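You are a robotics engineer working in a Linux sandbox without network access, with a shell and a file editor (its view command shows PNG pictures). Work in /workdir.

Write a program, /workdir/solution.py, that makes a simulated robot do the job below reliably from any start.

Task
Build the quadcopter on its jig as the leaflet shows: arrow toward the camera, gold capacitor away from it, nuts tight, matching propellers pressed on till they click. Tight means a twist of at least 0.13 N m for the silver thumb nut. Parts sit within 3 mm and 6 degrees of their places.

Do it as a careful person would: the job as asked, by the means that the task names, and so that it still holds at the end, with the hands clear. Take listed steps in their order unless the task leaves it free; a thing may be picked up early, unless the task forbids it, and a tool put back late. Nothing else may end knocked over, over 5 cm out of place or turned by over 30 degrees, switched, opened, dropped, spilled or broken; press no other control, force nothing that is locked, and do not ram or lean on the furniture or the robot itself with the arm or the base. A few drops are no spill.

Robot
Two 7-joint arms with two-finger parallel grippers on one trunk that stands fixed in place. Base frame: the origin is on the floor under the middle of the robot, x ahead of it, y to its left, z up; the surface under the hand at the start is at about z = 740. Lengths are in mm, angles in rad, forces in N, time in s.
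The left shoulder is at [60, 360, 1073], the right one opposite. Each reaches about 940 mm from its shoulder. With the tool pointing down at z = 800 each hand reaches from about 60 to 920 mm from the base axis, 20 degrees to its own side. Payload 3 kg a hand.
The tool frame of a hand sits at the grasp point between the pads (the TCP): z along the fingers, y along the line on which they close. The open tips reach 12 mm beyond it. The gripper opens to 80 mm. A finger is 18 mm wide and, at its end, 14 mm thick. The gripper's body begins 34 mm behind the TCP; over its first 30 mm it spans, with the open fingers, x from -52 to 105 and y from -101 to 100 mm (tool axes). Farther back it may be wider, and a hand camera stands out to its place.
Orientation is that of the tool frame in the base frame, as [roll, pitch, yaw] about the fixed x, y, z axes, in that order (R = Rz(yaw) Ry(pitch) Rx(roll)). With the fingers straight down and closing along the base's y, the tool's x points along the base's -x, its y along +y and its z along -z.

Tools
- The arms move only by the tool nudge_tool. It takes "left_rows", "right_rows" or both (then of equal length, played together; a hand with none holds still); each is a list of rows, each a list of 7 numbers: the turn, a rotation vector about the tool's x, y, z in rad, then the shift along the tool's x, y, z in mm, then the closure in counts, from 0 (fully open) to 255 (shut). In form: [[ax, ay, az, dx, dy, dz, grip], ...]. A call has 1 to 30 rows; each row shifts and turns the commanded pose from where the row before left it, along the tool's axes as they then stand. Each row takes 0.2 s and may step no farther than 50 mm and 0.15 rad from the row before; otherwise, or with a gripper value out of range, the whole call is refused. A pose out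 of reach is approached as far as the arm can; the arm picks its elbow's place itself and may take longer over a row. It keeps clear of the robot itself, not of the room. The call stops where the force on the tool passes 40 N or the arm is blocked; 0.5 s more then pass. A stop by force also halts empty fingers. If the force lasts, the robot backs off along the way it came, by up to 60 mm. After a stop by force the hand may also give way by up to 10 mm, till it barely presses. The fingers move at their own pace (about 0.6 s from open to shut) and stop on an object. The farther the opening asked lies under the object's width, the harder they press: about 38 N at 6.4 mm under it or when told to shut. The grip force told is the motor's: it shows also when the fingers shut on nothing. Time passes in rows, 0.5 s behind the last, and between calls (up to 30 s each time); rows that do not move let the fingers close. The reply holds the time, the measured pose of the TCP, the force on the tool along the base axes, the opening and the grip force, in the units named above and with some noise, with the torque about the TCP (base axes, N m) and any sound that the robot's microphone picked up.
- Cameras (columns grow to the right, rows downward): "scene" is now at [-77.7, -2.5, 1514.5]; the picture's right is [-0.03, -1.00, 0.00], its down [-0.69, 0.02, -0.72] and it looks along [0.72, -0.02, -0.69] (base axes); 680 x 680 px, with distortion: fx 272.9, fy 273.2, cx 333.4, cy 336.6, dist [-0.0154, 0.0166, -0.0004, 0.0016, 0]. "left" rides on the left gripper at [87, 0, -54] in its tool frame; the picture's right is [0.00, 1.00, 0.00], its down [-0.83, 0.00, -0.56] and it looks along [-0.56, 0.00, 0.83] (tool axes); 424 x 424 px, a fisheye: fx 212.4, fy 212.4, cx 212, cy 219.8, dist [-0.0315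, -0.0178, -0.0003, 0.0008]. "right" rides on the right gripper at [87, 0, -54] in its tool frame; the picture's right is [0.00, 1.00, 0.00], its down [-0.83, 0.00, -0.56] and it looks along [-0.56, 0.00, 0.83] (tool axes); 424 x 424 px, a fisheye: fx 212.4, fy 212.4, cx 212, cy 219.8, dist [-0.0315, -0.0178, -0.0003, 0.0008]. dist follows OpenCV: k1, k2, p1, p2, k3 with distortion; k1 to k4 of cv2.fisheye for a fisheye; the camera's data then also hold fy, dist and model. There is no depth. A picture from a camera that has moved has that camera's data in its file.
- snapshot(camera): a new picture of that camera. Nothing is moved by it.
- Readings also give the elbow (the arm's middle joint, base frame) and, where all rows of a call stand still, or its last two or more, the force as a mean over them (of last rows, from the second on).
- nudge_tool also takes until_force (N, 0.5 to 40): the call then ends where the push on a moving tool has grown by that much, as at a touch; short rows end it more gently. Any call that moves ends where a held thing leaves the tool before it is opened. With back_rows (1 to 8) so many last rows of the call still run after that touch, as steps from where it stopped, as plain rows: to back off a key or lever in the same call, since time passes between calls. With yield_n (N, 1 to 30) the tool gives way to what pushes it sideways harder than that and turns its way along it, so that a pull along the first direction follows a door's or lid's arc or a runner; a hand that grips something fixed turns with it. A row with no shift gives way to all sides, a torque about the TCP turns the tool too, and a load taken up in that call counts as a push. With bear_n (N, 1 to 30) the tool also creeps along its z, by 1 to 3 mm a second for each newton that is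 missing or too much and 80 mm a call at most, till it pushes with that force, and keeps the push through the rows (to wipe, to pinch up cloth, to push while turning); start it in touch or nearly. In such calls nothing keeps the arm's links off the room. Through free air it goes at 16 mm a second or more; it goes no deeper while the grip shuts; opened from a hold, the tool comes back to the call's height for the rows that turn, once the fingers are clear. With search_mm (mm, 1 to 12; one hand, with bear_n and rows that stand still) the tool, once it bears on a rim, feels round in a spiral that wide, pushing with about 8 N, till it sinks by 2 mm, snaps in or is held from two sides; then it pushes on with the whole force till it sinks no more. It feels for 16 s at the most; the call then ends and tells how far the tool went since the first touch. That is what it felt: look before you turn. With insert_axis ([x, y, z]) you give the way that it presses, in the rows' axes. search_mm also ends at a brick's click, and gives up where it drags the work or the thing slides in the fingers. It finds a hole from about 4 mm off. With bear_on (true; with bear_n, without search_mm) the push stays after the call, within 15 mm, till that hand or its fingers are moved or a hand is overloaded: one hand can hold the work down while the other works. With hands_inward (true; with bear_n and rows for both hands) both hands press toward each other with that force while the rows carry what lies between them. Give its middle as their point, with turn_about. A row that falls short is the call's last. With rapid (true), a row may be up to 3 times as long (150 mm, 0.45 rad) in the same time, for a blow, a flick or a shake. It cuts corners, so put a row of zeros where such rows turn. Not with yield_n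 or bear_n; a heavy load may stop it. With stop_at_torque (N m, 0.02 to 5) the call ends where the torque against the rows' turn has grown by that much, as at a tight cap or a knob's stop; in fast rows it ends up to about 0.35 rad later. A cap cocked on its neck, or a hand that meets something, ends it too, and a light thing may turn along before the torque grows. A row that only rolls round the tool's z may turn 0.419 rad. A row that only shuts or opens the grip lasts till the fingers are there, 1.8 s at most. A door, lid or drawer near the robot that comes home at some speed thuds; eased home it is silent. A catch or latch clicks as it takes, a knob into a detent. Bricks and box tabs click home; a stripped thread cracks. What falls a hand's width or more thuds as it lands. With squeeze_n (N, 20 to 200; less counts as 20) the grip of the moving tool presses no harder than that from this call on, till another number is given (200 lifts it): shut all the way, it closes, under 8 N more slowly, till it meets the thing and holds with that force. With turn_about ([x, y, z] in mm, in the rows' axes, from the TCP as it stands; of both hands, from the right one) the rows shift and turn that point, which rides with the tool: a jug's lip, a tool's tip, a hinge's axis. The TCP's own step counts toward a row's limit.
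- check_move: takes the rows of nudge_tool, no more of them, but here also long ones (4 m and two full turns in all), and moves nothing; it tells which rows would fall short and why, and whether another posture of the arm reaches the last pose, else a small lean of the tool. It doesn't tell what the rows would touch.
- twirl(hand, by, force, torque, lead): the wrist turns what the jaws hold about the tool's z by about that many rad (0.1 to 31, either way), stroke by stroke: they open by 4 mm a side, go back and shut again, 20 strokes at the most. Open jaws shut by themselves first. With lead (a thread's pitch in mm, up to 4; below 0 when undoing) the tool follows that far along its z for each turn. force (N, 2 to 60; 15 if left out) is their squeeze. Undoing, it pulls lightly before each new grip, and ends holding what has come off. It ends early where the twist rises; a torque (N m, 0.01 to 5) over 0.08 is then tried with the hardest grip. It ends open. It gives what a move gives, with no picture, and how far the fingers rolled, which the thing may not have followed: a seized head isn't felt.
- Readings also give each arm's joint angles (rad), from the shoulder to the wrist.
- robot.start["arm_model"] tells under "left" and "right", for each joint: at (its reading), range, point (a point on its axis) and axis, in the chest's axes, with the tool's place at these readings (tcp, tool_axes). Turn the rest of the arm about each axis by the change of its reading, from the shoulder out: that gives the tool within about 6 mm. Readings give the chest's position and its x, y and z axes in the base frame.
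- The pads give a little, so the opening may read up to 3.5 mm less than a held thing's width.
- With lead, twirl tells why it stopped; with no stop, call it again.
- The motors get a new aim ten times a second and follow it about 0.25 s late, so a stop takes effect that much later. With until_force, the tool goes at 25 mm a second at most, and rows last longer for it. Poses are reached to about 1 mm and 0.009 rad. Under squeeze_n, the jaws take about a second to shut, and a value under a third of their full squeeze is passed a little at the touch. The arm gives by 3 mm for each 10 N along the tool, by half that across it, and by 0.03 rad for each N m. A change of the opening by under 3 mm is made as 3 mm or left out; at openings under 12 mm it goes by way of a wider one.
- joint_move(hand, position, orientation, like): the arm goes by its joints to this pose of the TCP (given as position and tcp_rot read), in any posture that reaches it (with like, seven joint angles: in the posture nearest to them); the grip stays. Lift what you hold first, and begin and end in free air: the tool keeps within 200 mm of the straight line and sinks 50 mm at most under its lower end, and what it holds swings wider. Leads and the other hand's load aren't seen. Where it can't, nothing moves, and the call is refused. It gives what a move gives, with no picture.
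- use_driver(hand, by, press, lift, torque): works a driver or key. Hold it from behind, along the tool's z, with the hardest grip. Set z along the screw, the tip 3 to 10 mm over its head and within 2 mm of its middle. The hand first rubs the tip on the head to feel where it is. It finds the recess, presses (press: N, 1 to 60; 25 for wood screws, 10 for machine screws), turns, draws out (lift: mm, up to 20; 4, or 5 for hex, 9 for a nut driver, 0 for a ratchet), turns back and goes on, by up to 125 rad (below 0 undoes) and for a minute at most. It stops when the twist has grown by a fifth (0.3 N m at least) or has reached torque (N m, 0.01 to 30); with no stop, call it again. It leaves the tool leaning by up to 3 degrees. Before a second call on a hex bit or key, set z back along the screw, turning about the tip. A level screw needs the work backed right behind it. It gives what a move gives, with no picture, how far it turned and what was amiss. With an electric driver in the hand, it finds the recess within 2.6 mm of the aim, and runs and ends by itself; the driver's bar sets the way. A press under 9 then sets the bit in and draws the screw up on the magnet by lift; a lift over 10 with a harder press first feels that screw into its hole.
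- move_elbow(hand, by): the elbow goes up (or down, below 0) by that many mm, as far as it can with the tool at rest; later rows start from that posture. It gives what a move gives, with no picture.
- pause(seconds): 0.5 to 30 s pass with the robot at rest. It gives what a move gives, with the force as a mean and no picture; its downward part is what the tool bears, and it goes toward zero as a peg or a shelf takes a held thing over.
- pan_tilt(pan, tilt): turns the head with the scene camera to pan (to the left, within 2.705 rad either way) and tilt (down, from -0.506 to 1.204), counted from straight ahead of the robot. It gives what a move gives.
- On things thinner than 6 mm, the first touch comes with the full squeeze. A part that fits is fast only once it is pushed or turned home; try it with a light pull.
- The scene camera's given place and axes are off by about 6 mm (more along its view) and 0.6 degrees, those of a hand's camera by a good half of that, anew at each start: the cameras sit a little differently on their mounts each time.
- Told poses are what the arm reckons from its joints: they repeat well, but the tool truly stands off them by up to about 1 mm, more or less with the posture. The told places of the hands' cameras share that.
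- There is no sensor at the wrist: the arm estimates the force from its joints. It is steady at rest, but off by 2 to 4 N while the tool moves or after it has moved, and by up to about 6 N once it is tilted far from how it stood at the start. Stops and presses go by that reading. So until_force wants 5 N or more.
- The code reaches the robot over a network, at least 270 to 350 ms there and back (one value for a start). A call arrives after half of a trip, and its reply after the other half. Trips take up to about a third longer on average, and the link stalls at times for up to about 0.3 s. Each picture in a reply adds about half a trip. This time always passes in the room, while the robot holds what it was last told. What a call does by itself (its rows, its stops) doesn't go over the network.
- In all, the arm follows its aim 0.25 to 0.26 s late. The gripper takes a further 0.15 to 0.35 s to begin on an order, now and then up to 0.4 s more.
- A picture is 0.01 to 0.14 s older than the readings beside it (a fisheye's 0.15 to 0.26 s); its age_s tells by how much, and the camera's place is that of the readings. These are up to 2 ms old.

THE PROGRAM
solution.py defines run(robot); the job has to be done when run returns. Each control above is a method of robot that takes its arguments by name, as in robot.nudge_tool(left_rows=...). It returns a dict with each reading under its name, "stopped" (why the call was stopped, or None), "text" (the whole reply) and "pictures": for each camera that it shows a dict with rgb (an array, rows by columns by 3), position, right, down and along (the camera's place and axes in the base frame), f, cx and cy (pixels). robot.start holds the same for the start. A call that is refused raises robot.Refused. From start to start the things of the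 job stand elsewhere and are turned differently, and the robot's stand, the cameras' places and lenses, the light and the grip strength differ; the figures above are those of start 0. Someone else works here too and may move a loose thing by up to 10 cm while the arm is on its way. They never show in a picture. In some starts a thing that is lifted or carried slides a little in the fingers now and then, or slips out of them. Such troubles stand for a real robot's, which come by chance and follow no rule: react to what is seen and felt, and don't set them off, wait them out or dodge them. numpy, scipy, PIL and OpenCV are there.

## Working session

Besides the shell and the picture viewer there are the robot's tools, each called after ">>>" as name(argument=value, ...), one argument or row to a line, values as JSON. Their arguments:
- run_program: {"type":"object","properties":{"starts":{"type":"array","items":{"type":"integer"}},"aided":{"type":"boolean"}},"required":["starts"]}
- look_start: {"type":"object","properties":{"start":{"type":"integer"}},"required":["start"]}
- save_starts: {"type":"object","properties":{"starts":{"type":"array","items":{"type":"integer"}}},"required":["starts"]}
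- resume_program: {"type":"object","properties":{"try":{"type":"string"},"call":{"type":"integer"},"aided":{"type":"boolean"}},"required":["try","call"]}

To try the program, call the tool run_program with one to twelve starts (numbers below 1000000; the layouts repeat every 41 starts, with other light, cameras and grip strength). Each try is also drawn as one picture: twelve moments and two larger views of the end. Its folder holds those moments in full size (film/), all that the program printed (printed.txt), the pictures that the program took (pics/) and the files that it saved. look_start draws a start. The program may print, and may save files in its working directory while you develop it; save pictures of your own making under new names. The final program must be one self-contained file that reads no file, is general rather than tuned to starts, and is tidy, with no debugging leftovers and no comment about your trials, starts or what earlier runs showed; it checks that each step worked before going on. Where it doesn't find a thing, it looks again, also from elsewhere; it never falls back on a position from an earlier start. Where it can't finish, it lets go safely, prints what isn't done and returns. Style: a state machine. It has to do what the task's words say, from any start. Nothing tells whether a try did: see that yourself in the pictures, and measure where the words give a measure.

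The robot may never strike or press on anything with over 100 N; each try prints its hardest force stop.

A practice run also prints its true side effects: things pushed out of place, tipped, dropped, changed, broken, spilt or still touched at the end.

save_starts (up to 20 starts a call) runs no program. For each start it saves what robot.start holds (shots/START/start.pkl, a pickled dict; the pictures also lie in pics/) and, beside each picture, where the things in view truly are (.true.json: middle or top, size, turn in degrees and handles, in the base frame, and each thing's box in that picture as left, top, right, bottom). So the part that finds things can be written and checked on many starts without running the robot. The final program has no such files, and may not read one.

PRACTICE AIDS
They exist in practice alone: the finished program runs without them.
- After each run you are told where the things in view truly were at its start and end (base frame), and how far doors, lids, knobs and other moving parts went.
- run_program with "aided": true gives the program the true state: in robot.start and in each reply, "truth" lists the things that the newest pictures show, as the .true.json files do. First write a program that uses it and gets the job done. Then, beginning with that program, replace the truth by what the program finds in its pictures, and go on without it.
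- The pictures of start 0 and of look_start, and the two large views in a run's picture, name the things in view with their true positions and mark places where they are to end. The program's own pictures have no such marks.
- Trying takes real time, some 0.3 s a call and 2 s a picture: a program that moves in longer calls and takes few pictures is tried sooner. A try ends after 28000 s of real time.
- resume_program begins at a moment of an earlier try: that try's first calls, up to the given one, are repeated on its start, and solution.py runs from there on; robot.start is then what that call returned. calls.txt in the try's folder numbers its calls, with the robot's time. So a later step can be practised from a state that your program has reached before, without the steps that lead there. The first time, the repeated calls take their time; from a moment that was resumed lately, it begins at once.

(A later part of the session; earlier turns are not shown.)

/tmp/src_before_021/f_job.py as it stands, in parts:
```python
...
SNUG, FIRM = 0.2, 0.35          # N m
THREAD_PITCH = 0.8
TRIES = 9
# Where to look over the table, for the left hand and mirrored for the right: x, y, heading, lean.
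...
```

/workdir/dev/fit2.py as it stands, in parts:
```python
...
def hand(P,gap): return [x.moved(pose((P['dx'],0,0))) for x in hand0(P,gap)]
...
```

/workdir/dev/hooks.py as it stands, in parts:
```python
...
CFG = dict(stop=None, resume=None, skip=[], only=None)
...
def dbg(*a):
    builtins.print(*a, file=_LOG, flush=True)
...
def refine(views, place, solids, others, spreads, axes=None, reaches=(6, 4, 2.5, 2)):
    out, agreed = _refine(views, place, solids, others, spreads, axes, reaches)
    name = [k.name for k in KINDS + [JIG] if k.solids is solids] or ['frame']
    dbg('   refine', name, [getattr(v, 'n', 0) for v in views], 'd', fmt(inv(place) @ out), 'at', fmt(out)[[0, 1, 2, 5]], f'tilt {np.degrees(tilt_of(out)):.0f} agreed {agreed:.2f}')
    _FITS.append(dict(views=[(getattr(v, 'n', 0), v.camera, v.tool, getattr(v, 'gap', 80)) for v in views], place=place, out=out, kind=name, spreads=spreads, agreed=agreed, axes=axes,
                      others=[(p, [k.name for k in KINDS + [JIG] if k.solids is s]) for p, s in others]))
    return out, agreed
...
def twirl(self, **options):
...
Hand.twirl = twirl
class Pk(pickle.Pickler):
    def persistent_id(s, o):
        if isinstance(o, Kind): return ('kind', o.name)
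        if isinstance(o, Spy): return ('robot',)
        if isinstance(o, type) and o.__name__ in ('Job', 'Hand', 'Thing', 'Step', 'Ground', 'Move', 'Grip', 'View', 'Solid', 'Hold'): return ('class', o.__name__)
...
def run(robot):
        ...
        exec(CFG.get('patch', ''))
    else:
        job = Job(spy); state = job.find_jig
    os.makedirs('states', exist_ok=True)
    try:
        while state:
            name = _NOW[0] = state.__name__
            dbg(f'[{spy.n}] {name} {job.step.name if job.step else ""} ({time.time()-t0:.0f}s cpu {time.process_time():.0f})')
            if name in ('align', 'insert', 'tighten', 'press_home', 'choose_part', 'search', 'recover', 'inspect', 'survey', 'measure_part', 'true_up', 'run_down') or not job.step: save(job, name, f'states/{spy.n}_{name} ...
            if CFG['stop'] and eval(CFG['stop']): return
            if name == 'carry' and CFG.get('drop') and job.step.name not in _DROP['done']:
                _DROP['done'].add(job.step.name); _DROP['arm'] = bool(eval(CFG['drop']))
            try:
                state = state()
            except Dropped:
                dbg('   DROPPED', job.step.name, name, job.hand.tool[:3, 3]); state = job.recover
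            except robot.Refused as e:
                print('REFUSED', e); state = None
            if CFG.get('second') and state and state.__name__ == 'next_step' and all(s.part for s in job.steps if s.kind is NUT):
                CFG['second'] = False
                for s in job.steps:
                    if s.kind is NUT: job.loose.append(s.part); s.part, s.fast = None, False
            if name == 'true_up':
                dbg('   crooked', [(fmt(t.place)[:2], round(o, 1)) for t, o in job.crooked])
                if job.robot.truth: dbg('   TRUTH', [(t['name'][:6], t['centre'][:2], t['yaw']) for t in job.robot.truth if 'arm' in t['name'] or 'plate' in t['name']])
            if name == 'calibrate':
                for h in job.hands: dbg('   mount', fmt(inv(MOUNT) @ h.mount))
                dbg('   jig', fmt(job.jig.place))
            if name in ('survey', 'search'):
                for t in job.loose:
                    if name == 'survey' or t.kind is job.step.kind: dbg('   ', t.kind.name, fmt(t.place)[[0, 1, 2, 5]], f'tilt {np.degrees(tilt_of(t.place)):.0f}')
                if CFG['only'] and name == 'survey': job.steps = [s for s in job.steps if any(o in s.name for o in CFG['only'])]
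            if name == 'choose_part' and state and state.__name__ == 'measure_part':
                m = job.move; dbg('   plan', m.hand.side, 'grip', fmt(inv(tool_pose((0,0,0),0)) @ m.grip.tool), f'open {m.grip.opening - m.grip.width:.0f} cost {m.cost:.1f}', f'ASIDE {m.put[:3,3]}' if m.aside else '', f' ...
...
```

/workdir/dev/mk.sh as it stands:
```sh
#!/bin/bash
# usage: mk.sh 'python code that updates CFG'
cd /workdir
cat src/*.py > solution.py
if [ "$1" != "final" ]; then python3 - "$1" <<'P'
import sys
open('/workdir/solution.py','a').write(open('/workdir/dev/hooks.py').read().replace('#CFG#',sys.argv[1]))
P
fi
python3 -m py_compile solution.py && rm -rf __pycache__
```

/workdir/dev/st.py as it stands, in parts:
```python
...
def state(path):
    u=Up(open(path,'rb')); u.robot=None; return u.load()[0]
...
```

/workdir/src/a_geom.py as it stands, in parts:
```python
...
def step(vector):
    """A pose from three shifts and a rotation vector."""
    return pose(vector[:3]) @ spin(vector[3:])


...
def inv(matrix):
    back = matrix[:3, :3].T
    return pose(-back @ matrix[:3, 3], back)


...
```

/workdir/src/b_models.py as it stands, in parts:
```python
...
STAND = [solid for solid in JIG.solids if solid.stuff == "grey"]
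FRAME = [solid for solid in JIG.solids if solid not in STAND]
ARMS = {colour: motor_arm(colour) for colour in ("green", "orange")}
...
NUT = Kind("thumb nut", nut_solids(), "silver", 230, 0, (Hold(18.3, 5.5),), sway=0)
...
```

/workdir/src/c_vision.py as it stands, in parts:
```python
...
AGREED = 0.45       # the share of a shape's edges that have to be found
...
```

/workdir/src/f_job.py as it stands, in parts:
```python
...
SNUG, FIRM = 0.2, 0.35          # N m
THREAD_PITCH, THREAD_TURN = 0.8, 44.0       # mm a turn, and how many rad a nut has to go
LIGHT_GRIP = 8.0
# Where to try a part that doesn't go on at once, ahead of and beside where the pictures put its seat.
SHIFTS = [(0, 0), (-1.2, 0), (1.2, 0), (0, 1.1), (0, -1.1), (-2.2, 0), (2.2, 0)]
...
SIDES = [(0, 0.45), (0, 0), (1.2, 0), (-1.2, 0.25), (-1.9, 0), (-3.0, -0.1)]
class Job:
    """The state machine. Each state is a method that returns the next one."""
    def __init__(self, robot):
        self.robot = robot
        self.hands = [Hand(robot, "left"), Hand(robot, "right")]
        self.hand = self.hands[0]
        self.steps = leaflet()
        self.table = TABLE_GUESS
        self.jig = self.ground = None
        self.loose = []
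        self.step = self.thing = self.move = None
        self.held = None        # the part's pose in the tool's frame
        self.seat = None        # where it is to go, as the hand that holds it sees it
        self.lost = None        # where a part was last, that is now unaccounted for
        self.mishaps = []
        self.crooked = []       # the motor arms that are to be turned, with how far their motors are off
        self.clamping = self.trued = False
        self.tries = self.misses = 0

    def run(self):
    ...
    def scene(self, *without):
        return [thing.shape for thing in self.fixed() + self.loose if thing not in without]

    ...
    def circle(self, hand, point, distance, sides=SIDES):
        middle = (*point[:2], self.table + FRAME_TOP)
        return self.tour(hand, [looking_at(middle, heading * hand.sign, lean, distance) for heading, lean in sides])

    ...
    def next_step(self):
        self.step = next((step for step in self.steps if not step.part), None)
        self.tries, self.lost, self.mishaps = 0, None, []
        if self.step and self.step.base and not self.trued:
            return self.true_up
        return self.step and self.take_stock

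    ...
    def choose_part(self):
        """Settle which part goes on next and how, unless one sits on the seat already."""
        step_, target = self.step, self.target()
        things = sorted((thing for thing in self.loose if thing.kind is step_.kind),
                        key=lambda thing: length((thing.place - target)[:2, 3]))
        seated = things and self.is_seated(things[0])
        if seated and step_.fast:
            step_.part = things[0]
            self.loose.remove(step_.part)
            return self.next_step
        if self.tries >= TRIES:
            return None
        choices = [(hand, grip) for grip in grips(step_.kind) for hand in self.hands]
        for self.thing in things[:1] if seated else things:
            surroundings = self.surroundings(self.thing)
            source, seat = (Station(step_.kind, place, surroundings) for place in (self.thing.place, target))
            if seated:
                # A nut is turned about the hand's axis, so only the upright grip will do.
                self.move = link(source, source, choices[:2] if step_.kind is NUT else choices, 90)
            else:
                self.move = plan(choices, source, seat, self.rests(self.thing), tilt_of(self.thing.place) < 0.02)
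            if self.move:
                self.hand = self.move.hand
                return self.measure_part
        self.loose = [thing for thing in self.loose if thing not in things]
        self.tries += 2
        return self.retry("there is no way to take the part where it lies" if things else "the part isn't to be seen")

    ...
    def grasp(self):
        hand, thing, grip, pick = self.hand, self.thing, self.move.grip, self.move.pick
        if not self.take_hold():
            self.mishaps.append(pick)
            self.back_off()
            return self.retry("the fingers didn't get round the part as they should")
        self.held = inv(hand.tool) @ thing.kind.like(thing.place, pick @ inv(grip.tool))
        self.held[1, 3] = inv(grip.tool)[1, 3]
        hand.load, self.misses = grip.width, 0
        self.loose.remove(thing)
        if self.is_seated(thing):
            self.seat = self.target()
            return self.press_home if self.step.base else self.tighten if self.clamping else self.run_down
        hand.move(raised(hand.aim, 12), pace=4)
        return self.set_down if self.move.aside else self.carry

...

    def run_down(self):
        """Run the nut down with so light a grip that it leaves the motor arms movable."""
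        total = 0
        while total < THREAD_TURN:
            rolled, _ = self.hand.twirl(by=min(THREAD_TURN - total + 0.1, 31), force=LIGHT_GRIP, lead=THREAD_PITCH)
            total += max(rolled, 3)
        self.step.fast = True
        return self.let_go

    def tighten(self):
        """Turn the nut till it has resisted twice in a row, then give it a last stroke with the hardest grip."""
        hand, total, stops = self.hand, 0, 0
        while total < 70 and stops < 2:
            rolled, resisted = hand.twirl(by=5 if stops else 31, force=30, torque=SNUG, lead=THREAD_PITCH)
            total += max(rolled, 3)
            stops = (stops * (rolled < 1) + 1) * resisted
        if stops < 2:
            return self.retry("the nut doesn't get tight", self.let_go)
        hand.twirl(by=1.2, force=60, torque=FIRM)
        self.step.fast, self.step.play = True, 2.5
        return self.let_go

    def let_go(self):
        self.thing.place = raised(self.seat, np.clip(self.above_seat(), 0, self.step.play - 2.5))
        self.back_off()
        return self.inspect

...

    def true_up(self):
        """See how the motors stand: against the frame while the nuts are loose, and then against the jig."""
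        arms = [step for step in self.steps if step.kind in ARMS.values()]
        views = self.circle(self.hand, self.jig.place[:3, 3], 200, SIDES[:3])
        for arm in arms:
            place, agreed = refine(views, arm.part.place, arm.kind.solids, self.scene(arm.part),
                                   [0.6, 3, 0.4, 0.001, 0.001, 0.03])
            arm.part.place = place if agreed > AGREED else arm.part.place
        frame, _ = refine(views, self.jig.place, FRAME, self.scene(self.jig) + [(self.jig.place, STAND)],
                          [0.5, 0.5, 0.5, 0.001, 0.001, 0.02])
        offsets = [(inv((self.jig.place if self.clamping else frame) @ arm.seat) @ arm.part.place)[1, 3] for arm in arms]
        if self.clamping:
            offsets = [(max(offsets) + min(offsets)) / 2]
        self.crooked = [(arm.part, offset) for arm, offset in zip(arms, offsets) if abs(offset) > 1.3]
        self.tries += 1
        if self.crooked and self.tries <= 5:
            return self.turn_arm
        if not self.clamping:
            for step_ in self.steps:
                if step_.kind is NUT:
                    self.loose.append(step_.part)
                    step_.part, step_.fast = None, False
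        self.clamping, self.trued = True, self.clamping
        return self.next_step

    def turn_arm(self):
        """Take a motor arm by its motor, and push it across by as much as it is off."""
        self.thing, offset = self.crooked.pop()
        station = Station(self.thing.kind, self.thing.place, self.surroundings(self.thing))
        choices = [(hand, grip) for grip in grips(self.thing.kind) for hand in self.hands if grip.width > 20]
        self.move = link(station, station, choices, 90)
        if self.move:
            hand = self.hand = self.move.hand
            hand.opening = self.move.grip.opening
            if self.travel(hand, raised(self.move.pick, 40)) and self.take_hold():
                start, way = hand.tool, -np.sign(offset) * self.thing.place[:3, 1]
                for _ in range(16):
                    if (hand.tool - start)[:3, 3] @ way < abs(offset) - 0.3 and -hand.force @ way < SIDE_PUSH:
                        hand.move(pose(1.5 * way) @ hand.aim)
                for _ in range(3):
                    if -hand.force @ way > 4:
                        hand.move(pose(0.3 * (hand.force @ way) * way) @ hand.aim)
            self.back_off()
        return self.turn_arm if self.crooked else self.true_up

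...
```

```bash
cd /workdir && cat dev/ed.py && cp -r src /tmp/src_before_025 && python3 - <<'P'
import re
p='/workdir/src/f_job.py'
s=open(p).read()
def sub(a,b):
    global s
    assert s.count(a)==1,(a,s.count(a))
    s=s.replace(a,b)
def between(a,b,new):
    global s
    i=s.index(a); j=s.index(b,i)
    s=s[:i]+new+s[j:]
sub('''THREAD_PITCH, THREAD_TURN = 0.8, 44.0       # mm a turn, and how many rad a nut has to go
LIGHT_GRIP = 8.0
''','''THREAD_PITCH = 0.8
''')
sub('''        self.crooked = []       # the motor arms that are to be turned, with how far their motors are off
        self.clamping = self.trued = False
        self.tries = self.misses = 0
''','''        self.crooked = []       # the motor arms that are to be turned, with how far their motors are off
        self.slack = False      # the first nut is to be left loose, so that they can be
        self.tries = self.misses = self.rounds = 0
''')
sub('''        self.tries, self.lost, self.mishaps = 0, None, []
        if self.step and self.step.base and not self.trued:
            return self.true_up
''','''        self.tries, self.rounds, self.lost, self.mishaps = 0, 0, None, []
''')
sub('''            self.loose.remove(step_.part)
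            return self.next_step
''','''            self.loose.remove(step_.part)
            return self.true_up
''')
sub('''self.press_home if self.step.base else self.tighten if self.clamping else self.run_down''',
    '''self.press_home if self.step.base else self.slacken if self.slack else self.tighten''')
between('    def run_down(self):','    def tighten(self):','')
sub('''    def let_go(self):''','''    def slacken(self):
        self.hand.twirl(by=-1.5, force=60, lead=-THREAD_PITCH)
        self.step.fast = True
        return self.let_go

    def let_go(self):''')
between('    def true_up(self):','    def turn_arm(self):','''    def motor_offsets(self):
        """How far each motor stands aside: of its place on the frame, and of its place on the jig."""
        arms = [step_ for step_ in self.steps if step_.kind in ARMS.values()]
        views = self.circle(self.hand, self.jig.place[:3, 3], 200, SIDES[:3])
        for arm in arms:
            place, agreed = refine(views, arm.part.place, arm.kind.solids, self.scene(arm.part),
                                   [0.6, 3, 0.4, 0.001, 0.001, 0.03])
            arm.part.place = place if agreed > AGREED else arm.part.place
        frame, _ = refine(views, self.jig.place, FRAME, self.scene(self.jig) + [(self.jig.place, STAND)],
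                          [0.5, 0.5, 0.5, 0.001, 0.001, 0.02])
        return [{arm.part: (inv(base @ arm.seat) @ arm.part.place)[1, 3] for arm in arms}
                for base in (frame, self.jig.place)]

    def true_up(self):
        """Turning the nuts shakes the motor arms on their bolts, and the frame in the jig. One tight nut is enough
        to hold the arms, so they are seen to after the first nut, and the frame after the last."""
        nuts = [step_ for step_ in self.steps if step_.kind is NUT]
        self.rounds += 1
        return {nuts[0]: self.square_arms, nuts[-1]: self.centre_frame}.get(self.step, self.next_step)

    def square_arms(self):
        offsets = self.motor_offsets()[0]
        self.crooked = [(arm, offset) for arm, offset in offsets.items() if abs(offset) > 1]
        if self.slack and self.crooked and self.rounds % 4:
            return self.turn_arm
        if not self.slack and (max(map(abs, offsets.values())) < 1.8 or self.rounds > 9):
            return self.next_step
        self.loose.append(self.step.part)
        self.slack, self.step.part, self.step.fast, self.tries = not self.slack, None, False, 0
        return self.choose_part

    def centre_frame(self):
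        offsets = self.motor_offsets()[1]
        turn = (max(offsets.values()) + min(offsets.values())) / 2
        self.crooked = [(next(iter(offsets)), turn)]
        return self.turn_arm if abs(turn) > 0.8 and self.rounds < 4 else self.next_step

''')
open(p,'w').write(s)

p='/workdir/dev/hooks.py'
s=open(p).read()
between("            if CFG.get('second')","            if name == 'calibrate':","""            if CFG.get('watch') and name == 'true_up' and state.__name__ == 'next_step' and (job.step.kind is NUT): job.motor_offsets()
""")
sub("'true_up', 'run_down')","'square_arms', 'centre_frame')")
sub("class Pk(","""_offsets = Job.motor_offsets
def motor_offsets(self):
    out = _offsets(self)
    dbg('   OFFSETS frame', np.array(list(out[0].values())), 'jig', np.array(list(out[1].values())), 'slack', self.slack, 'round', self.rounds)
    if self.robot.truth: dbg('   TRUTH', [(t['name'][:6], t['centre'][:2], t['yaw']) for t in self.robot.truth if 'arm' in t['name'] or 'plate' in t['name']])
    return out
Job.motor_offsets = motor_offsets
class Pk(""")
open(p,'w').write(s)
P
dev/mk.sh "CFG.update(resume='/workdir/runs/020_start53/states/308_choose_part.pkl', call0=308, watch=True, patch='job.crooked=[]; job.slack=False; job.rounds=0\nfor h in job.hands: h.home=[0.25,0,0.1,2.2,0,0.95,0.35]; h.joints=robot.start[h.side+\"_joint angles\"]', stop='job.step.base and name==\"take_stock\"')"; sed -n 1,32p runs/024_start53/log.txt | cut -c1-150
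```

```text
def sub(p,a,b):
    p='/workdir/src/'+{'a':'a_geom','b':'b_models','c':'c_vision','d':'d_hand','e':'e_plan','f':'f_job'}[p]+'.py' if len(p)==1 else p
    s=open(p).read(); assert s.count(a)==1,(s.count(a),a); open(p,'w').write(s.replace(a,b))
def between(p,a,b,new):
    q='/workdir/src/'+{'a':'a_geom','b':'b_models','c':'c_vision','d':'d_hand','e':'e_plan','f':'f_job'}[p]+'.py'
    s=open(q).read(); i=s.index(a); j=s.index(b,i+1); open(q,'w').write(s[:i]+new+s[j:])
[308] choose_part far left nut (0s cpu 0)
   plan right grip [  1.66   0.   -19.11   0.   -12.     0.  ] open 13 cost 4.1  twist 3 spare 266
[308] measure_part far left nut (0s cpu 0)
   refine ['thumb nut'] [312, 314] d [-0.32  0.17  0.78  0.    0.   -2.21] at [ 622.02 -288.83  744.99   49.11] tilt 0 agreed 0.98
[314] grasp far left nut (5s cpu 1)
   #316 t640.4 nudge_tool {'until_force': 7.0} -> p[620.2, -288.6, 778.1] F[0.5, 1.6, -2.2] M[-0.25, -0.03, 0.12] g31.0/0.1 {}
   #317 t642.7 nudge_tool {'until_force': 7.0} -> p[620.4, -288.7, 763.0] F[1.9, 2.2, -1.6] M[-0.08, 0.17, 0.09] g31.0/0.1 {}
   held [ 0.01 -0.03  0.3  -0.11 -0.08 -0.11] gap 18.1
[321] carry far left nut (9s cpu 1)
[323] align far left nut (12s cpu 1)
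   refine ['thumb nut'] [324] d [ 0.32 -0.19  0.78  0.08 -0.07 -0.06] at [781.79  30.16 816.61  29.72] tilt 0 agreed 0.20
   refine ['thumb nut'] [324] d [-0.37 -0.03  1.58 -0.05  1.53  0.03] at [781.12  29.95 817.41  29.81] tilt 2 agreed 0.64
   refine ['thumb nut'] [324] d [ 0.59 -0.19 -0.45 -0.03 -2.28  0.01] at [782.02  30.29 812.38  29.78] tilt 2 agreed 0.36
   refine ['thumb nut'] [324] d [ 0.86 -0.11  2.41 -0.03 -2.99  0.01] at [782.23  30.49 812.24  29.78] tilt 3 agreed 0.36
   refine ['jig'] [324] d [-0.63 -0.91 -0.44  0.05 -0.03  0.01] at [748.75  -1.35 739.29  -0.06] tilt 0 agreed 0.87
   part vs seat [-0.4  -0.12 14.77 -0.01  0.21  0.  ] held [-0.45 -0.05 -1.25 -0.07  1.45 -0.15]
[325] insert far left nut (14s cpu 1)
   #326 t659.0 nudge_tool {'until_force': 7.0} -> p[779.8, 30.4, 822.5] F[0.0, 2.8, -1.8] M[-0.3, -0.05, 0.1] g18.1/33.4 {'stopped': 'stopped in row 1
   part vs seat [ 0.87  0.29  3.87 -0.01  0.21  0.  ] held [-0.45 -0.05 -1.25 -0.07  1.45 -0.15]
[326] let_go far left nut (19s cpu 1)
[328] inspect far left nut (22s cpu 1)
   refine ['thumb nut'] [329] d [ 0.17 -0.14  0.38 -0.04  0.21  0.01] at [780.92  30.42 805.08  -0.05] tilt 0 agreed 1.00
[329] choose_part far left nut (23s cpu 1)
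   plan left grip [ -0.    0.  -17.5   0.    0.    0. ] open 13 cost 5.4  twist 25 spare 13
[329] measure_part far left nut (23s cpu 1)
   refine ['thumb nut'] [334, 336] d [ 1.79 -0.3  -2.04 -0.    0.   -0.33] at [781.76  31.42 805.69  -9.35] tilt 0 agreed 0.99
[336] grasp far left nut (29s cpu 2)
   #338 t680.4 nudge_tool {'until_force': 7.0} -> p[780.9, 30.6, 837.1] F[0.9, 0.1, -1.6] M[-0.06, 0.23, 0.04] g31.2/0.0 {}
   #339 t682.9 nudge_tool {'until_force': 7.0} -> p[780.9, 31.1, 823.3] F[1.3, -0.1, -1.0] M[0.06, 0.25, 0.05] g31.2/0.1 {}
   held [ 0.34  0.03  0.42  0.09 -0.11 -0.04] gap 18.1
[341] run_down far left nut (33s cpu 2)
   #343 t747.1 twirl {'hand': 'left', 'by': 31, 'force': 8.0, 'lead': 0.8} -> p[782.1, 31.9, 821.9] F[2.0, 0.7, -0.9] M[0.05, 0.12, -0.03] g29.1/0.0 {
```

>>> resume_program(
  try="020_start53",
  call=308,
  aided=true,
)

```text
start 53: the program ran to its end; ended at 2578 s after 678 calls; force stops 0; side effects: none; picture: runs/025_start53/film.png
truly, at the start (base frame, mm): orange motor arm middle [679.0, 459.0, 778.0], turned 1.0 degrees; green motor arm middle [680.0, 399.0, 778.0], turned 1.0 degrees; orange motor arm middle [682.0, 279.0, 778.0], turned 1.0 degrees; green motor arm middle [681.0, 339.0, 778.0], turned 1.0 degrees; speed controller middle [773.0, -282.0, 763.0], turned -82.0 degrees; flight controller middle [858.0, -270.0, 763.0], turned -82.0 degrees; top plate middle [836.0, -400.0, 765.0], turned -82.0 degrees; red sleeve middle [688.0, -279.0, 763.0], turned -82.0 degrees; red sleeve middle [696.0, -338.0, 763.0], turned -82.0 degrees; red sleeve middle [704.0, -398.0, 763.0], turned -82.0 degrees; red sleeve middle [713.0, -457.0, 763.0], turned -82.0 degrees; small orange propeller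 middle [884.0, 340.0, 750.0], turned 14.0 degrees; small green propeller middle [833.0, 444.0, 750.0], turned 13.0 degrees; small orange propeller middle [882.0, 166.0, 750.0], turned -8.0 degrees; small green propeller middle [846.0, 260.0, 750.0], turned -32.0 degrees; silver thumb nut middle [623.0, -288.0, 755.0], turned -172.0 degrees
truly, at the end (base frame, mm): orange motor arm middle [696.0, 54.0, 780.0], turned 135.0 degrees; green motor arm middle [696.0, -53.0, 780.0], turned -136.0 degrees; orange motor arm middle [803.0, -55.0, 780.0], turned -45.0 degrees; green motor arm middle [803.0, 53.0, 780.0], turned 45.0 degrees; speed controller middle [754.0, 0.0, 774.0], turned -90.0 degrees; flight controller middle [750.0, 0.0, 783.0], turned -90.0 degrees; top plate middle [750.0, 0.0, 806.0], turned -91.0 degrees; red sleeve middle [781.0, -33.0, 784.0], turned -64.0 degrees; red sleeve middle [718.0, -32.0, 784.0], turned -70.0 degrees; red sleeve middle [718.0, 32.0, 784.0], turned -84.0 degrees; small orange propeller middle [884.0, 340.0, 750.0], turned 14.0 degrees; small green propeller middle [833.0, 444.0, 750.0], turned 13.0 degrees; small orange propeller middle [882.0, 166.0, 750.0], turned -8.0 degrees; small green propeller middle [846.0, 260.0, 750.0], turned -32.0 degrees; silver thumb nut middle [782.0, 32.0, 809.0], turned 171.0 degrees; silver thumb nut middle [782.0, -32.0, 809.0], turned 145.0 degrees
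```

```bash
cd /workdir; grep -n "OFFSETS\|TRUTH\|turn_arm\|NUT\|PRINT\|slacken\|tighten\|square_arms\|centre_frame\|twirl" runs/025_start53/log.txt | cut -c1-250
```

```text
31:[347] tighten far left nut (39s cpu 2)
32:   #349 t756.4 twirl {'hand': 'left', 'by': 31, 'force': 30, 'torque': 0.2, 'lead': 0.8} -> p[782.5, 31.3, 819.9] F[2.8, 1.9, -0.1] M[-0.11, 0.19, 0.02] g29.1/0.0 {'fingers rolled': '19.548', 'strokes': '7'}
33:   NUT [(814.0, -145.0)] (19.548, False) [(812.0, 176.0)]
34:   #351 t817.3 twirl {'hand': 'left', 'by': 31, 'force': 30, 'torque': 0.2, 'lead': 0.8} -> p[782.1, 31.8, 818.6] F[1.9, 0.3, 0.1] M[0.02, 0.08, -0.01] g29.0/0.0 {'fingers rolled': '15.708', 'strokes': '6'}
35:   NUT  (15.708, False) [(810.0, 4.0)]
36:   #353 t843.3 twirl {'hand': 'left', 'by': 31, 'force': 30, 'torque': 0.2, 'lead': 0.8} -> p[782.0, 31.5, 818.3] F[1.4, -0.4, -0.5] M[0.09, 0.15, -0.05] g29.0/0.0 {'stopped': 'the twist at the wrist rose to the torque asked for', 'fingers rolled'
37:   NUT  (2.356, True) [(809.0, -175.0)]
38:   #355 t855.9 twirl {'hand': 'left', 'by': 5, 'force': 30, 'torque': 0.2, 'lead': 0.8} -> p[782.3, 31.3, 818.2] F[2.4, -0.6, -0.3] M[0.17, 0.37, 0.01] g29.0/0.0 {'stopped': 'the twist at the wrist rose to the torque asked for', 'fingers rolled': 
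39:   NUT  (0.035, True) [(809.0, 179.0)]
40:   #357 t872.3 twirl {'hand': 'left', 'by': 1.2, 'force': 60, 'torque': 0.35} -> p[781.6, 31.1, 818.0] F[2.2, -0.4, 0.4] M[0.03, 0.14, 0.02] g29.0/0.0 {'fingers rolled': '1.204', 'strokes': '2'}
41:   NUT  (1.204, False) [(809.0, 170.0)]
47:[361] square_arms far left nut (327s cpu 2)
53:   OFFSETS frame [ 2.67  2.12  1.99 -3.17] jig [ 0.39  0.25  0.07 -5.49] slack False round 1
54:   TRUTH [('orange', [698.0, 55.0], 132.0), ('green ', [696.0, -54.0], -135.0), ('orange', [803.0, -54.0], -45.0), ('green ', [803.0, 53.0], 46.0), ('top pl', [750.0, 0.0], -91.0)]
63:[380] slacken far left nut (343s cpu 4)
64:   #382 t927.4 twirl {'hand': 'left', 'by': -1.5, 'force': 60, 'lead': -0.8} -> p[781.9, 33.6, 817.9] F[2.7, 0.2, 0.6] M[0.09, 0.21, 0.01] g28.8/0.1 {'fingers rolled': '-1.501', 'strokes': '3'}
65:   NUT [(809.0, 171.0)] (-1.501, False) [(809.0, -129.0)]
71:[386] square_arms far left nut (370s cpu 4)
77:   OFFSETS frame [ 2.5   2.03  0.21 -3.04] jig [ 3.65  3.41  1.67 -1.81] slack True round 2
78:   TRUTH [('orange', [697.0, 54.0], 134.0), ('green ', [697.0, -54.0], -134.0), ('orange', [805.0, -52.0], -44.0), ('green ', [802.0, 55.0], 47.0), ('top pl', [750.0, 0.0], -90.0)]
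79:[396] turn_arm far left nut (377s cpu 4)
98:[414] turn_arm far left nut (396s cpu 5)
113:[428] turn_arm far left nut (411s cpu 5)
127:[440] square_arms far left nut (429s cpu 5)
133:   OFFSETS frame [2.21 2.74 2.8  0.61] jig [ 0.41  1.2   1.24 -1.23] slack True round 3
134:   TRUTH [('orange', [697.0, 54.0], 134.0), ('green ', [697.0, -54.0], -134.0), ('orange', [804.0, -54.0], -44.0), ('green ', [804.0, 53.0], 45.0), ('top pl', [750.0, 0.0], -91.0)]
135:[452] turn_arm far left nut (437s cpu 5)
149:[465] turn_arm far left nut (452s cpu 6)
165:[480] turn_arm far left nut (470s cpu 6)
185:[498] square_arms far left nut (494s cpu 6)
191:   OFFSETS frame [ 2.05  0.75  1.12 -0.7 ] jig [-0.13 -1.08 -0.74 -2.91] slack True round 4
192:   TRUTH [('orange', [697.0, 54.0], 133.0), ('green ', [696.0, -53.0], -135.0), ('orange', [803.0, -55.0], -45.0), ('green ', [804.0, 53.0], 45.0), ('top pl', [750.0, 0.0], -91.0)]
201:[516] tighten far left nut (510s cpu 7)
202:   #518 t1170.5 twirl {'hand': 'left', 'by': 31, 'force': 30, 'torque': 0.2, 'lead': 0.8} -> p[782.3, 31.3, 818.7] F[1.0, 0.4, -1.6] M[0.03, 0.07, -0.02] g29.0/0.1 {'stopped': 'the twist at the wrist rose to the torque asked for', 'fingers rolled
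203:   NUT [(809.0, -130.0)] (0.663, True) [(809.0, -177.0)]
204:   #520 t1183.4 twirl {'hand': 'left', 'by': 5, 'force': 30, 'torque': 0.2, 'lead': 0.8} -> p[782.1, 31.0, 818.8] F[1.6, -0.8, -0.6] M[-0.02, 0.19, 0.0] g29.0/0.1 {'stopped': 'the twist at the wrist rose to the torque asked for', 'fingers rolled'
205:   NUT  (0.035, True) [(809.0, 180.0)]
206:   #522 t1193.5 twirl {'hand': 'left', 'by': 1.2, 'force': 60, 'torque': 0.35} -> p[782.2, 31.4, 818.8] F[1.7, -0.4, -0.2] M[0.07, 0.16, -0.06] g28.8/0.0 {'fingers rolled': '1.204', 'strokes': '2'}
207:   NUT  (1.204, False) [(809.0, 170.0)]
213:[526] square_arms far left nut (567s cpu 7)
219:   OFFSETS frame [ 1.82  0.38  1.46 -1.09] jig [-0.26 -1.39 -0.37 -3.23] slack False round 5
220:   TRUTH [('orange', [698.0, 55.0], 133.0), ('green ', [696.0, -54.0], -135.0), ('orange', [803.0, -55.0], -46.0), ('green ', [804.0, 53.0], 45.0), ('top pl', [750.0, 0.0], -91.0)]
229:[546] slacken far left nut (582s cpu 9)
230:   #548 t1253.2 twirl {'hand': 'left', 'by': -1.5, 'force': 60, 'lead': -0.8} -> p[780.3, 31.9, 818.7] F[1.8, 0.0, 0.0] M[0.07, 0.21, -0.07] g28.8/0.1 {'fingers rolled': '-1.501', 'strokes': '3'}
231:   NUT [(809.0, 171.0)] (-1.501, False) [(809.0, -112.0)]
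237:[552] square_arms far left nut (614s cpu 9)
243:   OFFSETS frame [ 1.82  0.53  0.16 -0.94] jig [3.4  2.65 2.15 0.52] slack True round 6
244:   TRUTH [('orange', [696.0, 53.0], 135.0), ('green ', [697.0, -55.0], -134.0), ('orange', [805.0, -53.0], -44.0), ('green ', [802.0, 55.0], 47.0), ('top pl', [750.0, 0.0], -90.0)]
245:[558] turn_arm far left nut (620s cpu 9)
256:[567] square_arms far left nut (634s cpu 10)
262:   OFFSETS frame [ 2.19  2.02  1.4  -0.54] jig [ 1.49  2.11  2.04 -0.68] slack True round 7
263:   TRUTH [('orange', [697.0, 53.0], 134.0), ('green ', [697.0, -55.0], -134.0), ('orange', [805.0, -54.0], -44.0), ('green ', [803.0, 54.0], 46.0), ('top pl', [751.0, 0.0], -90.0)]
264:[576] turn_arm far left nut (641s cpu 10)
276:[587] turn_arm far left nut (653s cpu 10)
291:[601] turn_arm far left nut (672s cpu 11)
307:[615] square_arms far left nut (692s cpu 11)
313:   OFFSETS frame [ 1.71  0.57  0.9  -1.06] jig [ 0.49  0.2   0.91 -1.9 ] slack True round 8
314:   TRUTH [('orange', [697.0, 54.0], 134.0), ('green ', [697.0, -54.0], -135.0), ('orange', [804.0, -55.0], -45.0), ('green ', [804.0, 53.0], 46.0), ('top pl', [750.0, 0.0], -91.0)]
323:[636] tighten far left nut (709s cpu 12)
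324:   #638 t1429.5 twirl {'hand': 'left', 'by': 31, 'force': 30, 'torque': 0.2, 'lead': 0.8} -> p[782.2, 31.6, 817.9] F[0.8, 0.3, 1.4] M[0.08, -0.01, 0.13] g29.0/0.2 {'stopped': 'the twist at the wrist rose to the torque asked for', 'fingers rolled'
325:   NUT [(809.0, -113.0)] (1.501, True) [(809.0, 171.0)]
326:   #640 t1443.3 twirl {'hand': 'left', 'by': 5, 'force': 30, 'torque': 0.2, 'lead': 0.8} -> p[782.5, 32.1, 817.6] F[1.2, -0.1, -0.4] M[0.14, 0.11, 0.03] g29.0/0.0 {'stopped': 'the twist at the wrist rose to the torque asked for', 'fingers rolled'
327:   NUT  (0.384, True) [(809.0, 170.0)]
328:   #642 t1452.5 twirl {'hand': 'left', 'by': 1.2, 'force': 60, 'torque': 0.35} -> p[782.5, 31.0, 817.7] F[2.7, -0.2, -1.7] M[0.14, 0.27, 0.01] g29.0/0.0 {'fingers rolled': '1.204', 'strokes': '2'}
329:   NUT  (1.204, False) [(809.0, 169.0)]
335:[646] square_arms far left nut (771s cpu 12)
341:   OFFSETS frame [ 1.58  0.74  2.53 -1.  ] jig [-0.53 -1.01  0.76 -3.13] slack False round 9
342:   TRUTH [('orange', [698.0, 55.0], 134.0), ('green ', [696.0, -54.0], -134.0), ('orange', [803.0, -55.0], -45.0), ('green ', [804.0, 53.0], 45.0), ('top pl', [750.0, 0.0], -92.0)]
351:[662] slacken far left nut (786s cpu 13)
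352:   #664 t1504.2 twirl {'hand': 'left', 'by': -1.5, 'force': 60, 'lead': -0.8} -> p[781.3, 32.2, 818.7] F[1.4, 0.6, -0.1] M[-0.02, 0.06, -0.04] g28.8/0.0 {'fingers rolled': '-1.501', 'strokes': '3'}
353:   NUT [(809.0, 169.0)] (-1.501, False) [(809.0, -128.0)]
359:[668] square_arms far left nut (811s cpu 14)
365:   OFFSETS frame [ 1.47  0.88  0.77 -1.23] jig [2.94 2.77 2.56 0.15] slack True round 10
366:   TRUTH [('orange', [696.0, 53.0], 135.0), ('green ', [697.0, -55.0], -134.0), ('orange', [805.0, -53.0], -44.0), ('green ', [802.0, 55.0], 47.0), ('top pl', [750.0, 0.0], -90.0)]
367:[677] turn_arm far left nut (818s cpu 15)
379:[688] turn_arm far left nut (829s cpu 15)
399:[706] square_arms far left nut (847s cpu 15)
405:   OFFSETS frame [ 1.69  1.59  1.88 -0.11] jig [ 1.34  2.08  2.52 -0.3 ] slack True round 11
406:   TRUTH [('orange', [697.0, 53.0], 135.0), ('green ', [697.0, -55.0], -134.0), ('orange', [805.0, -54.0], -44.0), ('green ', [803.0, 54.0], 46.0), ('top pl', [750.0, 0.0], -90.0)]
407:[715] turn_arm far left nut (854s cpu 16)
424:[731] turn_arm far left nut (869s cpu 16)
438:[744] turn_arm far left nut (884s cpu 16)
452:[756] square_arms far left nut (899s cpu 16)
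458:   OFFSETS frame [ 1.72  1.7   1.49 -0.33] jig [-0.09  0.09  0.03 -1.99] slack True round 12
459:   TRUTH [('orange', [697.0, 54.0], 134.0), ('green ', [696.0, -54.0], -135.0), ('orange', [804.0, -54.0], -45.0), ('green ', [804.0, 53.0], 45.0), ('top pl', [750.0, 0.0], -91.0)]
468:[778] tighten far left nut (916s cpu 17)
469:   #780 t1722.1 twirl {'hand': 'left', 'by': 31, 'force': 30, 'torque': 0.2, 'lead': 0.8} -> p[782.1, 31.3, 817.4] F[3.0, -0.8, -1.0] M[0.21, 0.22, -0.01] g29.0/0.0 {'stopped': 'the twist at the wrist rose to the torque asked for', 'fingers rolle
470:   NUT [(809.0, -130.0)] (0.663, True) [(809.0, -178.0)]
471:   #782 t1735.4 twirl {'hand': 'left', 'by': 5, 'force': 30, 'torque': 0.2, 'lead': 0.8} -> p[782.3, 31.2, 817.4] F[2.6, 1.7, -0.8] M[-0.16, 0.23, -0.06] g29.0/0.0 {'stopped': 'the twist at the wrist rose to the torque asked for', 'fingers rolled
472:   NUT  (0.035, True) [(809.0, 179.0)]
473:   #784 t1744.9 twirl {'hand': 'left', 'by': 1.2, 'force': 60, 'torque': 0.35} -> p[782.2, 31.5, 817.3] F[1.9, 0.5, -0.2] M[0.0, 0.12, -0.06] g28.8/0.0 {'fingers rolled': '1.204', 'strokes': '2'}
474:   NUT  (1.204, False) [(809.0, 170.0)]
480:[788] square_arms far left nut (970s cpu 18)
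486:   OFFSETS frame [ 1.41  1.69  1.97 -0.49] jig [-0.52 -0.02  0.07 -2.62] slack False round 13
487:   TRUTH [('orange', [697.0, 54.0], 134.0), ('green ', [696.0, -54.0], -135.0), ('orange', [804.0, -54.0], -45.0), ('green ', [804.0, 53.0], 45.0), ('top pl', [750.0, 0.0], -91.0)]
520:[834] tighten far right nut (1009s cpu 20)
521:   #836 t1885.6 twirl {'hand': 'right', 'by': 31, 'force': 30, 'torque': 0.2, 'lead': 0.8} -> p[781.9, -32.8, 819.4] F[0.2, 0.3, -2.3] M[-0.02, 0.05, -0.09] g29.0/0.0 {'fingers rolled': '17.104', 'strokes': '6'}
522:   NUT [(814.0, -171.0)] (17.104, False) [(812.0, -71.0)]
523:   #838 t1947.2 twirl {'hand': 'right', 'by': 31, 'force': 30, 'torque': 0.2, 'lead': 0.8} -> p[780.9, -32.9, 817.1] F[-0.3, 1.5, -0.7] M[-0.13, 0.0, -0.03] g29.0/0.1 {'fingers rolled': '15.708', 'strokes': '6'}
524:   NUT  (15.708, False) [(810.0, 113.0)]
525:   #840 t1983.1 twirl {'hand': 'right', 'by': 31, 'force': 30, 'torque': 0.2, 'lead': 0.8} -> p[781.9, -32.4, 815.8] F[0.1, 1.7, -0.8] M[-0.09, 0.01, -0.17] g29.0/0.1 {'stopped': 'the twist at the wrist rose to the torque asked for', 'fingers rol
526:   NUT  (5.009, True) [(809.0, 157.0)]
527:   #842 t1995.8 twirl {'hand': 'right', 'by': 5, 'force': 30, 'torque': 0.2, 'lead': 0.8} -> p[782.1, -32.4, 816.0] F[0.6, 1.2, -1.0] M[-0.07, 0.08, -0.12] g29.0/0.0 {'stopped': 'the twist at the wrist rose to the torque asked for', 'fingers roll
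528:   NUT  (0.035, True) [(809.0, 152.0)]
529:   #844 t2005.6 twirl {'hand': 'right', 'by': 1.2, 'force': 60, 'torque': 0.35} -> p[781.6, -34.0, 816.0] F[0.3, 1.3, -1.7] M[-0.09, 0.1, -0.07] g29.0/0.0 {'fingers rolled': '1.204', 'strokes': '2'}
530:   NUT  (1.204, False) [(809.0, 144.0)]
541:   OFFSETS frame [ 1.22 -0.82 -0.09 -0.3 ] jig [ 0.17 -2.87 -1.87 -1.09] slack False round 1
542:   TRUTH [('orange', [697.0, 54.0], 134.0), ('green ', [696.0, -53.0], -136.0), ('orange', [803.0, -55.0], -46.0), ('green ', [804.0, 53.0], 45.0), ('top pl', [750.0, 0.0], -92.0)]
575:[884] tighten near right nut (1291s cpu 23)
576:   #886 t2134.5 twirl {'hand': 'right', 'by': 31, 'force': 30, 'torque': 0.2, 'lead': 0.8} -> p[716.7, -32.4, 821.0] F[0.1, 2.5, -2.2] M[-0.25, 0.08, -0.04] g29.0/0.1 {'fingers rolled': '17.802', 'strokes': '7'}
577:   NUT [(814.0, -132.0)] (17.802, False) [(812.0, -76.0)]
578:   #888 t2196.2 twirl {'hand': 'right', 'by': 31, 'force': 30, 'torque': 0.2, 'lead': 0.8} -> p[717.2, -32.0, 817.3] F[0.6, 2.9, -1.3] M[-0.32, 0.15, -0.06] g29.0/0.0 {'fingers rolled': '15.708', 'strokes': '6'}
579:   NUT  (15.708, False) [(810.0, 104.0)]
580:   #890 t2231.9 twirl {'hand': 'right', 'by': 31, 'force': 30, 'torque': 0.2, 'lead': 0.8} -> p[717.1, -33.2, 816.9] F[0.5, 1.7, -3.1] M[-0.22, 0.09, 0.06] g29.0/0.1 {'stopped': 'the twist at the wrist rose to the torque asked for', 'fingers roll
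581:   NUT  (4.102, True) [(809.0, -161.0)]
582:   #892 t2244.8 twirl {'hand': 'right', 'by': 5, 'force': 30, 'torque': 0.2, 'lead': 0.8} -> p[716.9, -32.7, 816.8] F[1.7, 0.6, -1.2] M[0.0, 0.26, 0.0] g29.0/0.0 {'stopped': 'the twist at the wrist rose to the torque asked for', 'fingers rolled':
583:   NUT  (0.035, True) [(809.0, -165.0)]
584:   #894 t2254.6 twirl {'hand': 'right', 'by': 1.2, 'force': 60, 'torque': 0.35} -> p[717.5, -31.6, 816.7] F[1.4, 2.5, -1.5] M[-0.31, 0.13, -0.11] g28.8/0.1 {'fingers rolled': '1.204', 'strokes': '2'}
585:   NUT  (1.204, False) [(809.0, -174.0)]
596:   OFFSETS frame [ 0.96 -1.17 -0.57  0.34] jig [-0.07 -2.78 -2.2  -0.72] slack False round 1
597:   TRUTH [('orange', [697.0, 54.0], 134.0), ('green ', [696.0, -53.0], -136.0), ('orange', [803.0, -55.0], -46.0), ('green ', [804.0, 53.0], 45.0), ('top pl', [750.0, 0.0], -92.0)]
630:[941] tighten near left nut (1588s cpu 25)
631:   #943 t2398.6 twirl {'hand': 'left', 'by': 31, 'force': 30, 'torque': 0.2, 'lead': 0.8} -> p[717.6, 31.0, 820.7] F[2.6, 0.4, 0.3] M[0.07, 0.2, -0.06] g29.0/0.1 {'fingers rolled': '19.199', 'strokes': '7'}
632:   NUT [(814.0, -166.0)] (19.199, False) [(812.0, 173.0)]
633:   #945 t2460.6 twirl {'hand': 'left', 'by': 31, 'force': 30, 'torque': 0.2, 'lead': 0.8} -> p[717.8, 31.2, 818.9] F[3.0, -0.4, -0.2] M[0.05, 0.17, 0.03] g29.0/0.0 {'fingers rolled': '15.882', 'strokes': '6'}
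634:   NUT  (15.882, False) [(810.0, -16.0)]
635:   #947 t2494.4 twirl {'hand': 'left', 'by': 31, 'force': 30, 'torque': 0.2, 'lead': 0.8} -> p[718.6, 31.7, 818.3] F[2.3, -0.7, -0.1] M[0.1, 0.15, -0.09] g29.0/0.0 {'stopped': 'the twist at the wrist rose to the torque asked for', 'fingers rolled
636:   NUT  (3.211, True) []
637:   #949 t2507.3 twirl {'hand': 'left', 'by': 5, 'force': 30, 'torque': 0.2, 'lead': 0.8} -> p[718.7, 31.3, 818.4] F[1.8, -0.2, 1.0] M[0.09, 0.1, -0.08] g29.0/0.1 {'stopped': 'the twist at the wrist rose to the torque asked for', 'fingers rolled':
638:   NUT  (0.035, True) []
639:   #951 t2516.6 twirl {'hand': 'left', 'by': 1.2, 'force': 60, 'torque': 0.35} -> p[718.1, 31.9, 818.4] F[2.9, 0.4, 0.8] M[-0.03, 0.17, -0.15] g28.8/0.0 {'fingers rolled': '1.204', 'strokes': '2'}
640:   NUT  (1.204, False) []
646:[955] centre_frame near left nut (1876s cpu 26)
652:   OFFSETS frame [1.71 0.01 0.02 1.13] jig [-0.63 -1.52 -1.7  -1.42] slack False round 1
653:   TRUTH [('orange', [697.0, 54.0], 134.0), ('green ', [696.0, -53.0], -136.0), ('orange', [803.0, -55.0], -46.0), ('green ', [804.0, 53.0], 45.0), ('top pl', [750.0, 0.0], -92.0)]
654:[966] turn_arm near left nut (1885s cpu 27)
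666:[976] centre_frame near left nut (1902s cpu 27)
672:   OFFSETS frame [ 1.16 -0.07 -0.17  0.69] jig [ 0.27 -0.68 -1.05 -0.47] slack False round 2
673:   TRUTH [('orange', [696.0, 54.0], 135.0), ('green ', [696.0, -53.0], -136.0), ('orange', [803.0, -55.0], -45.0), ('green ', [803.0, 53.0], 45.0), ('top pl', [750.0, 0.0], -91.0)]
```

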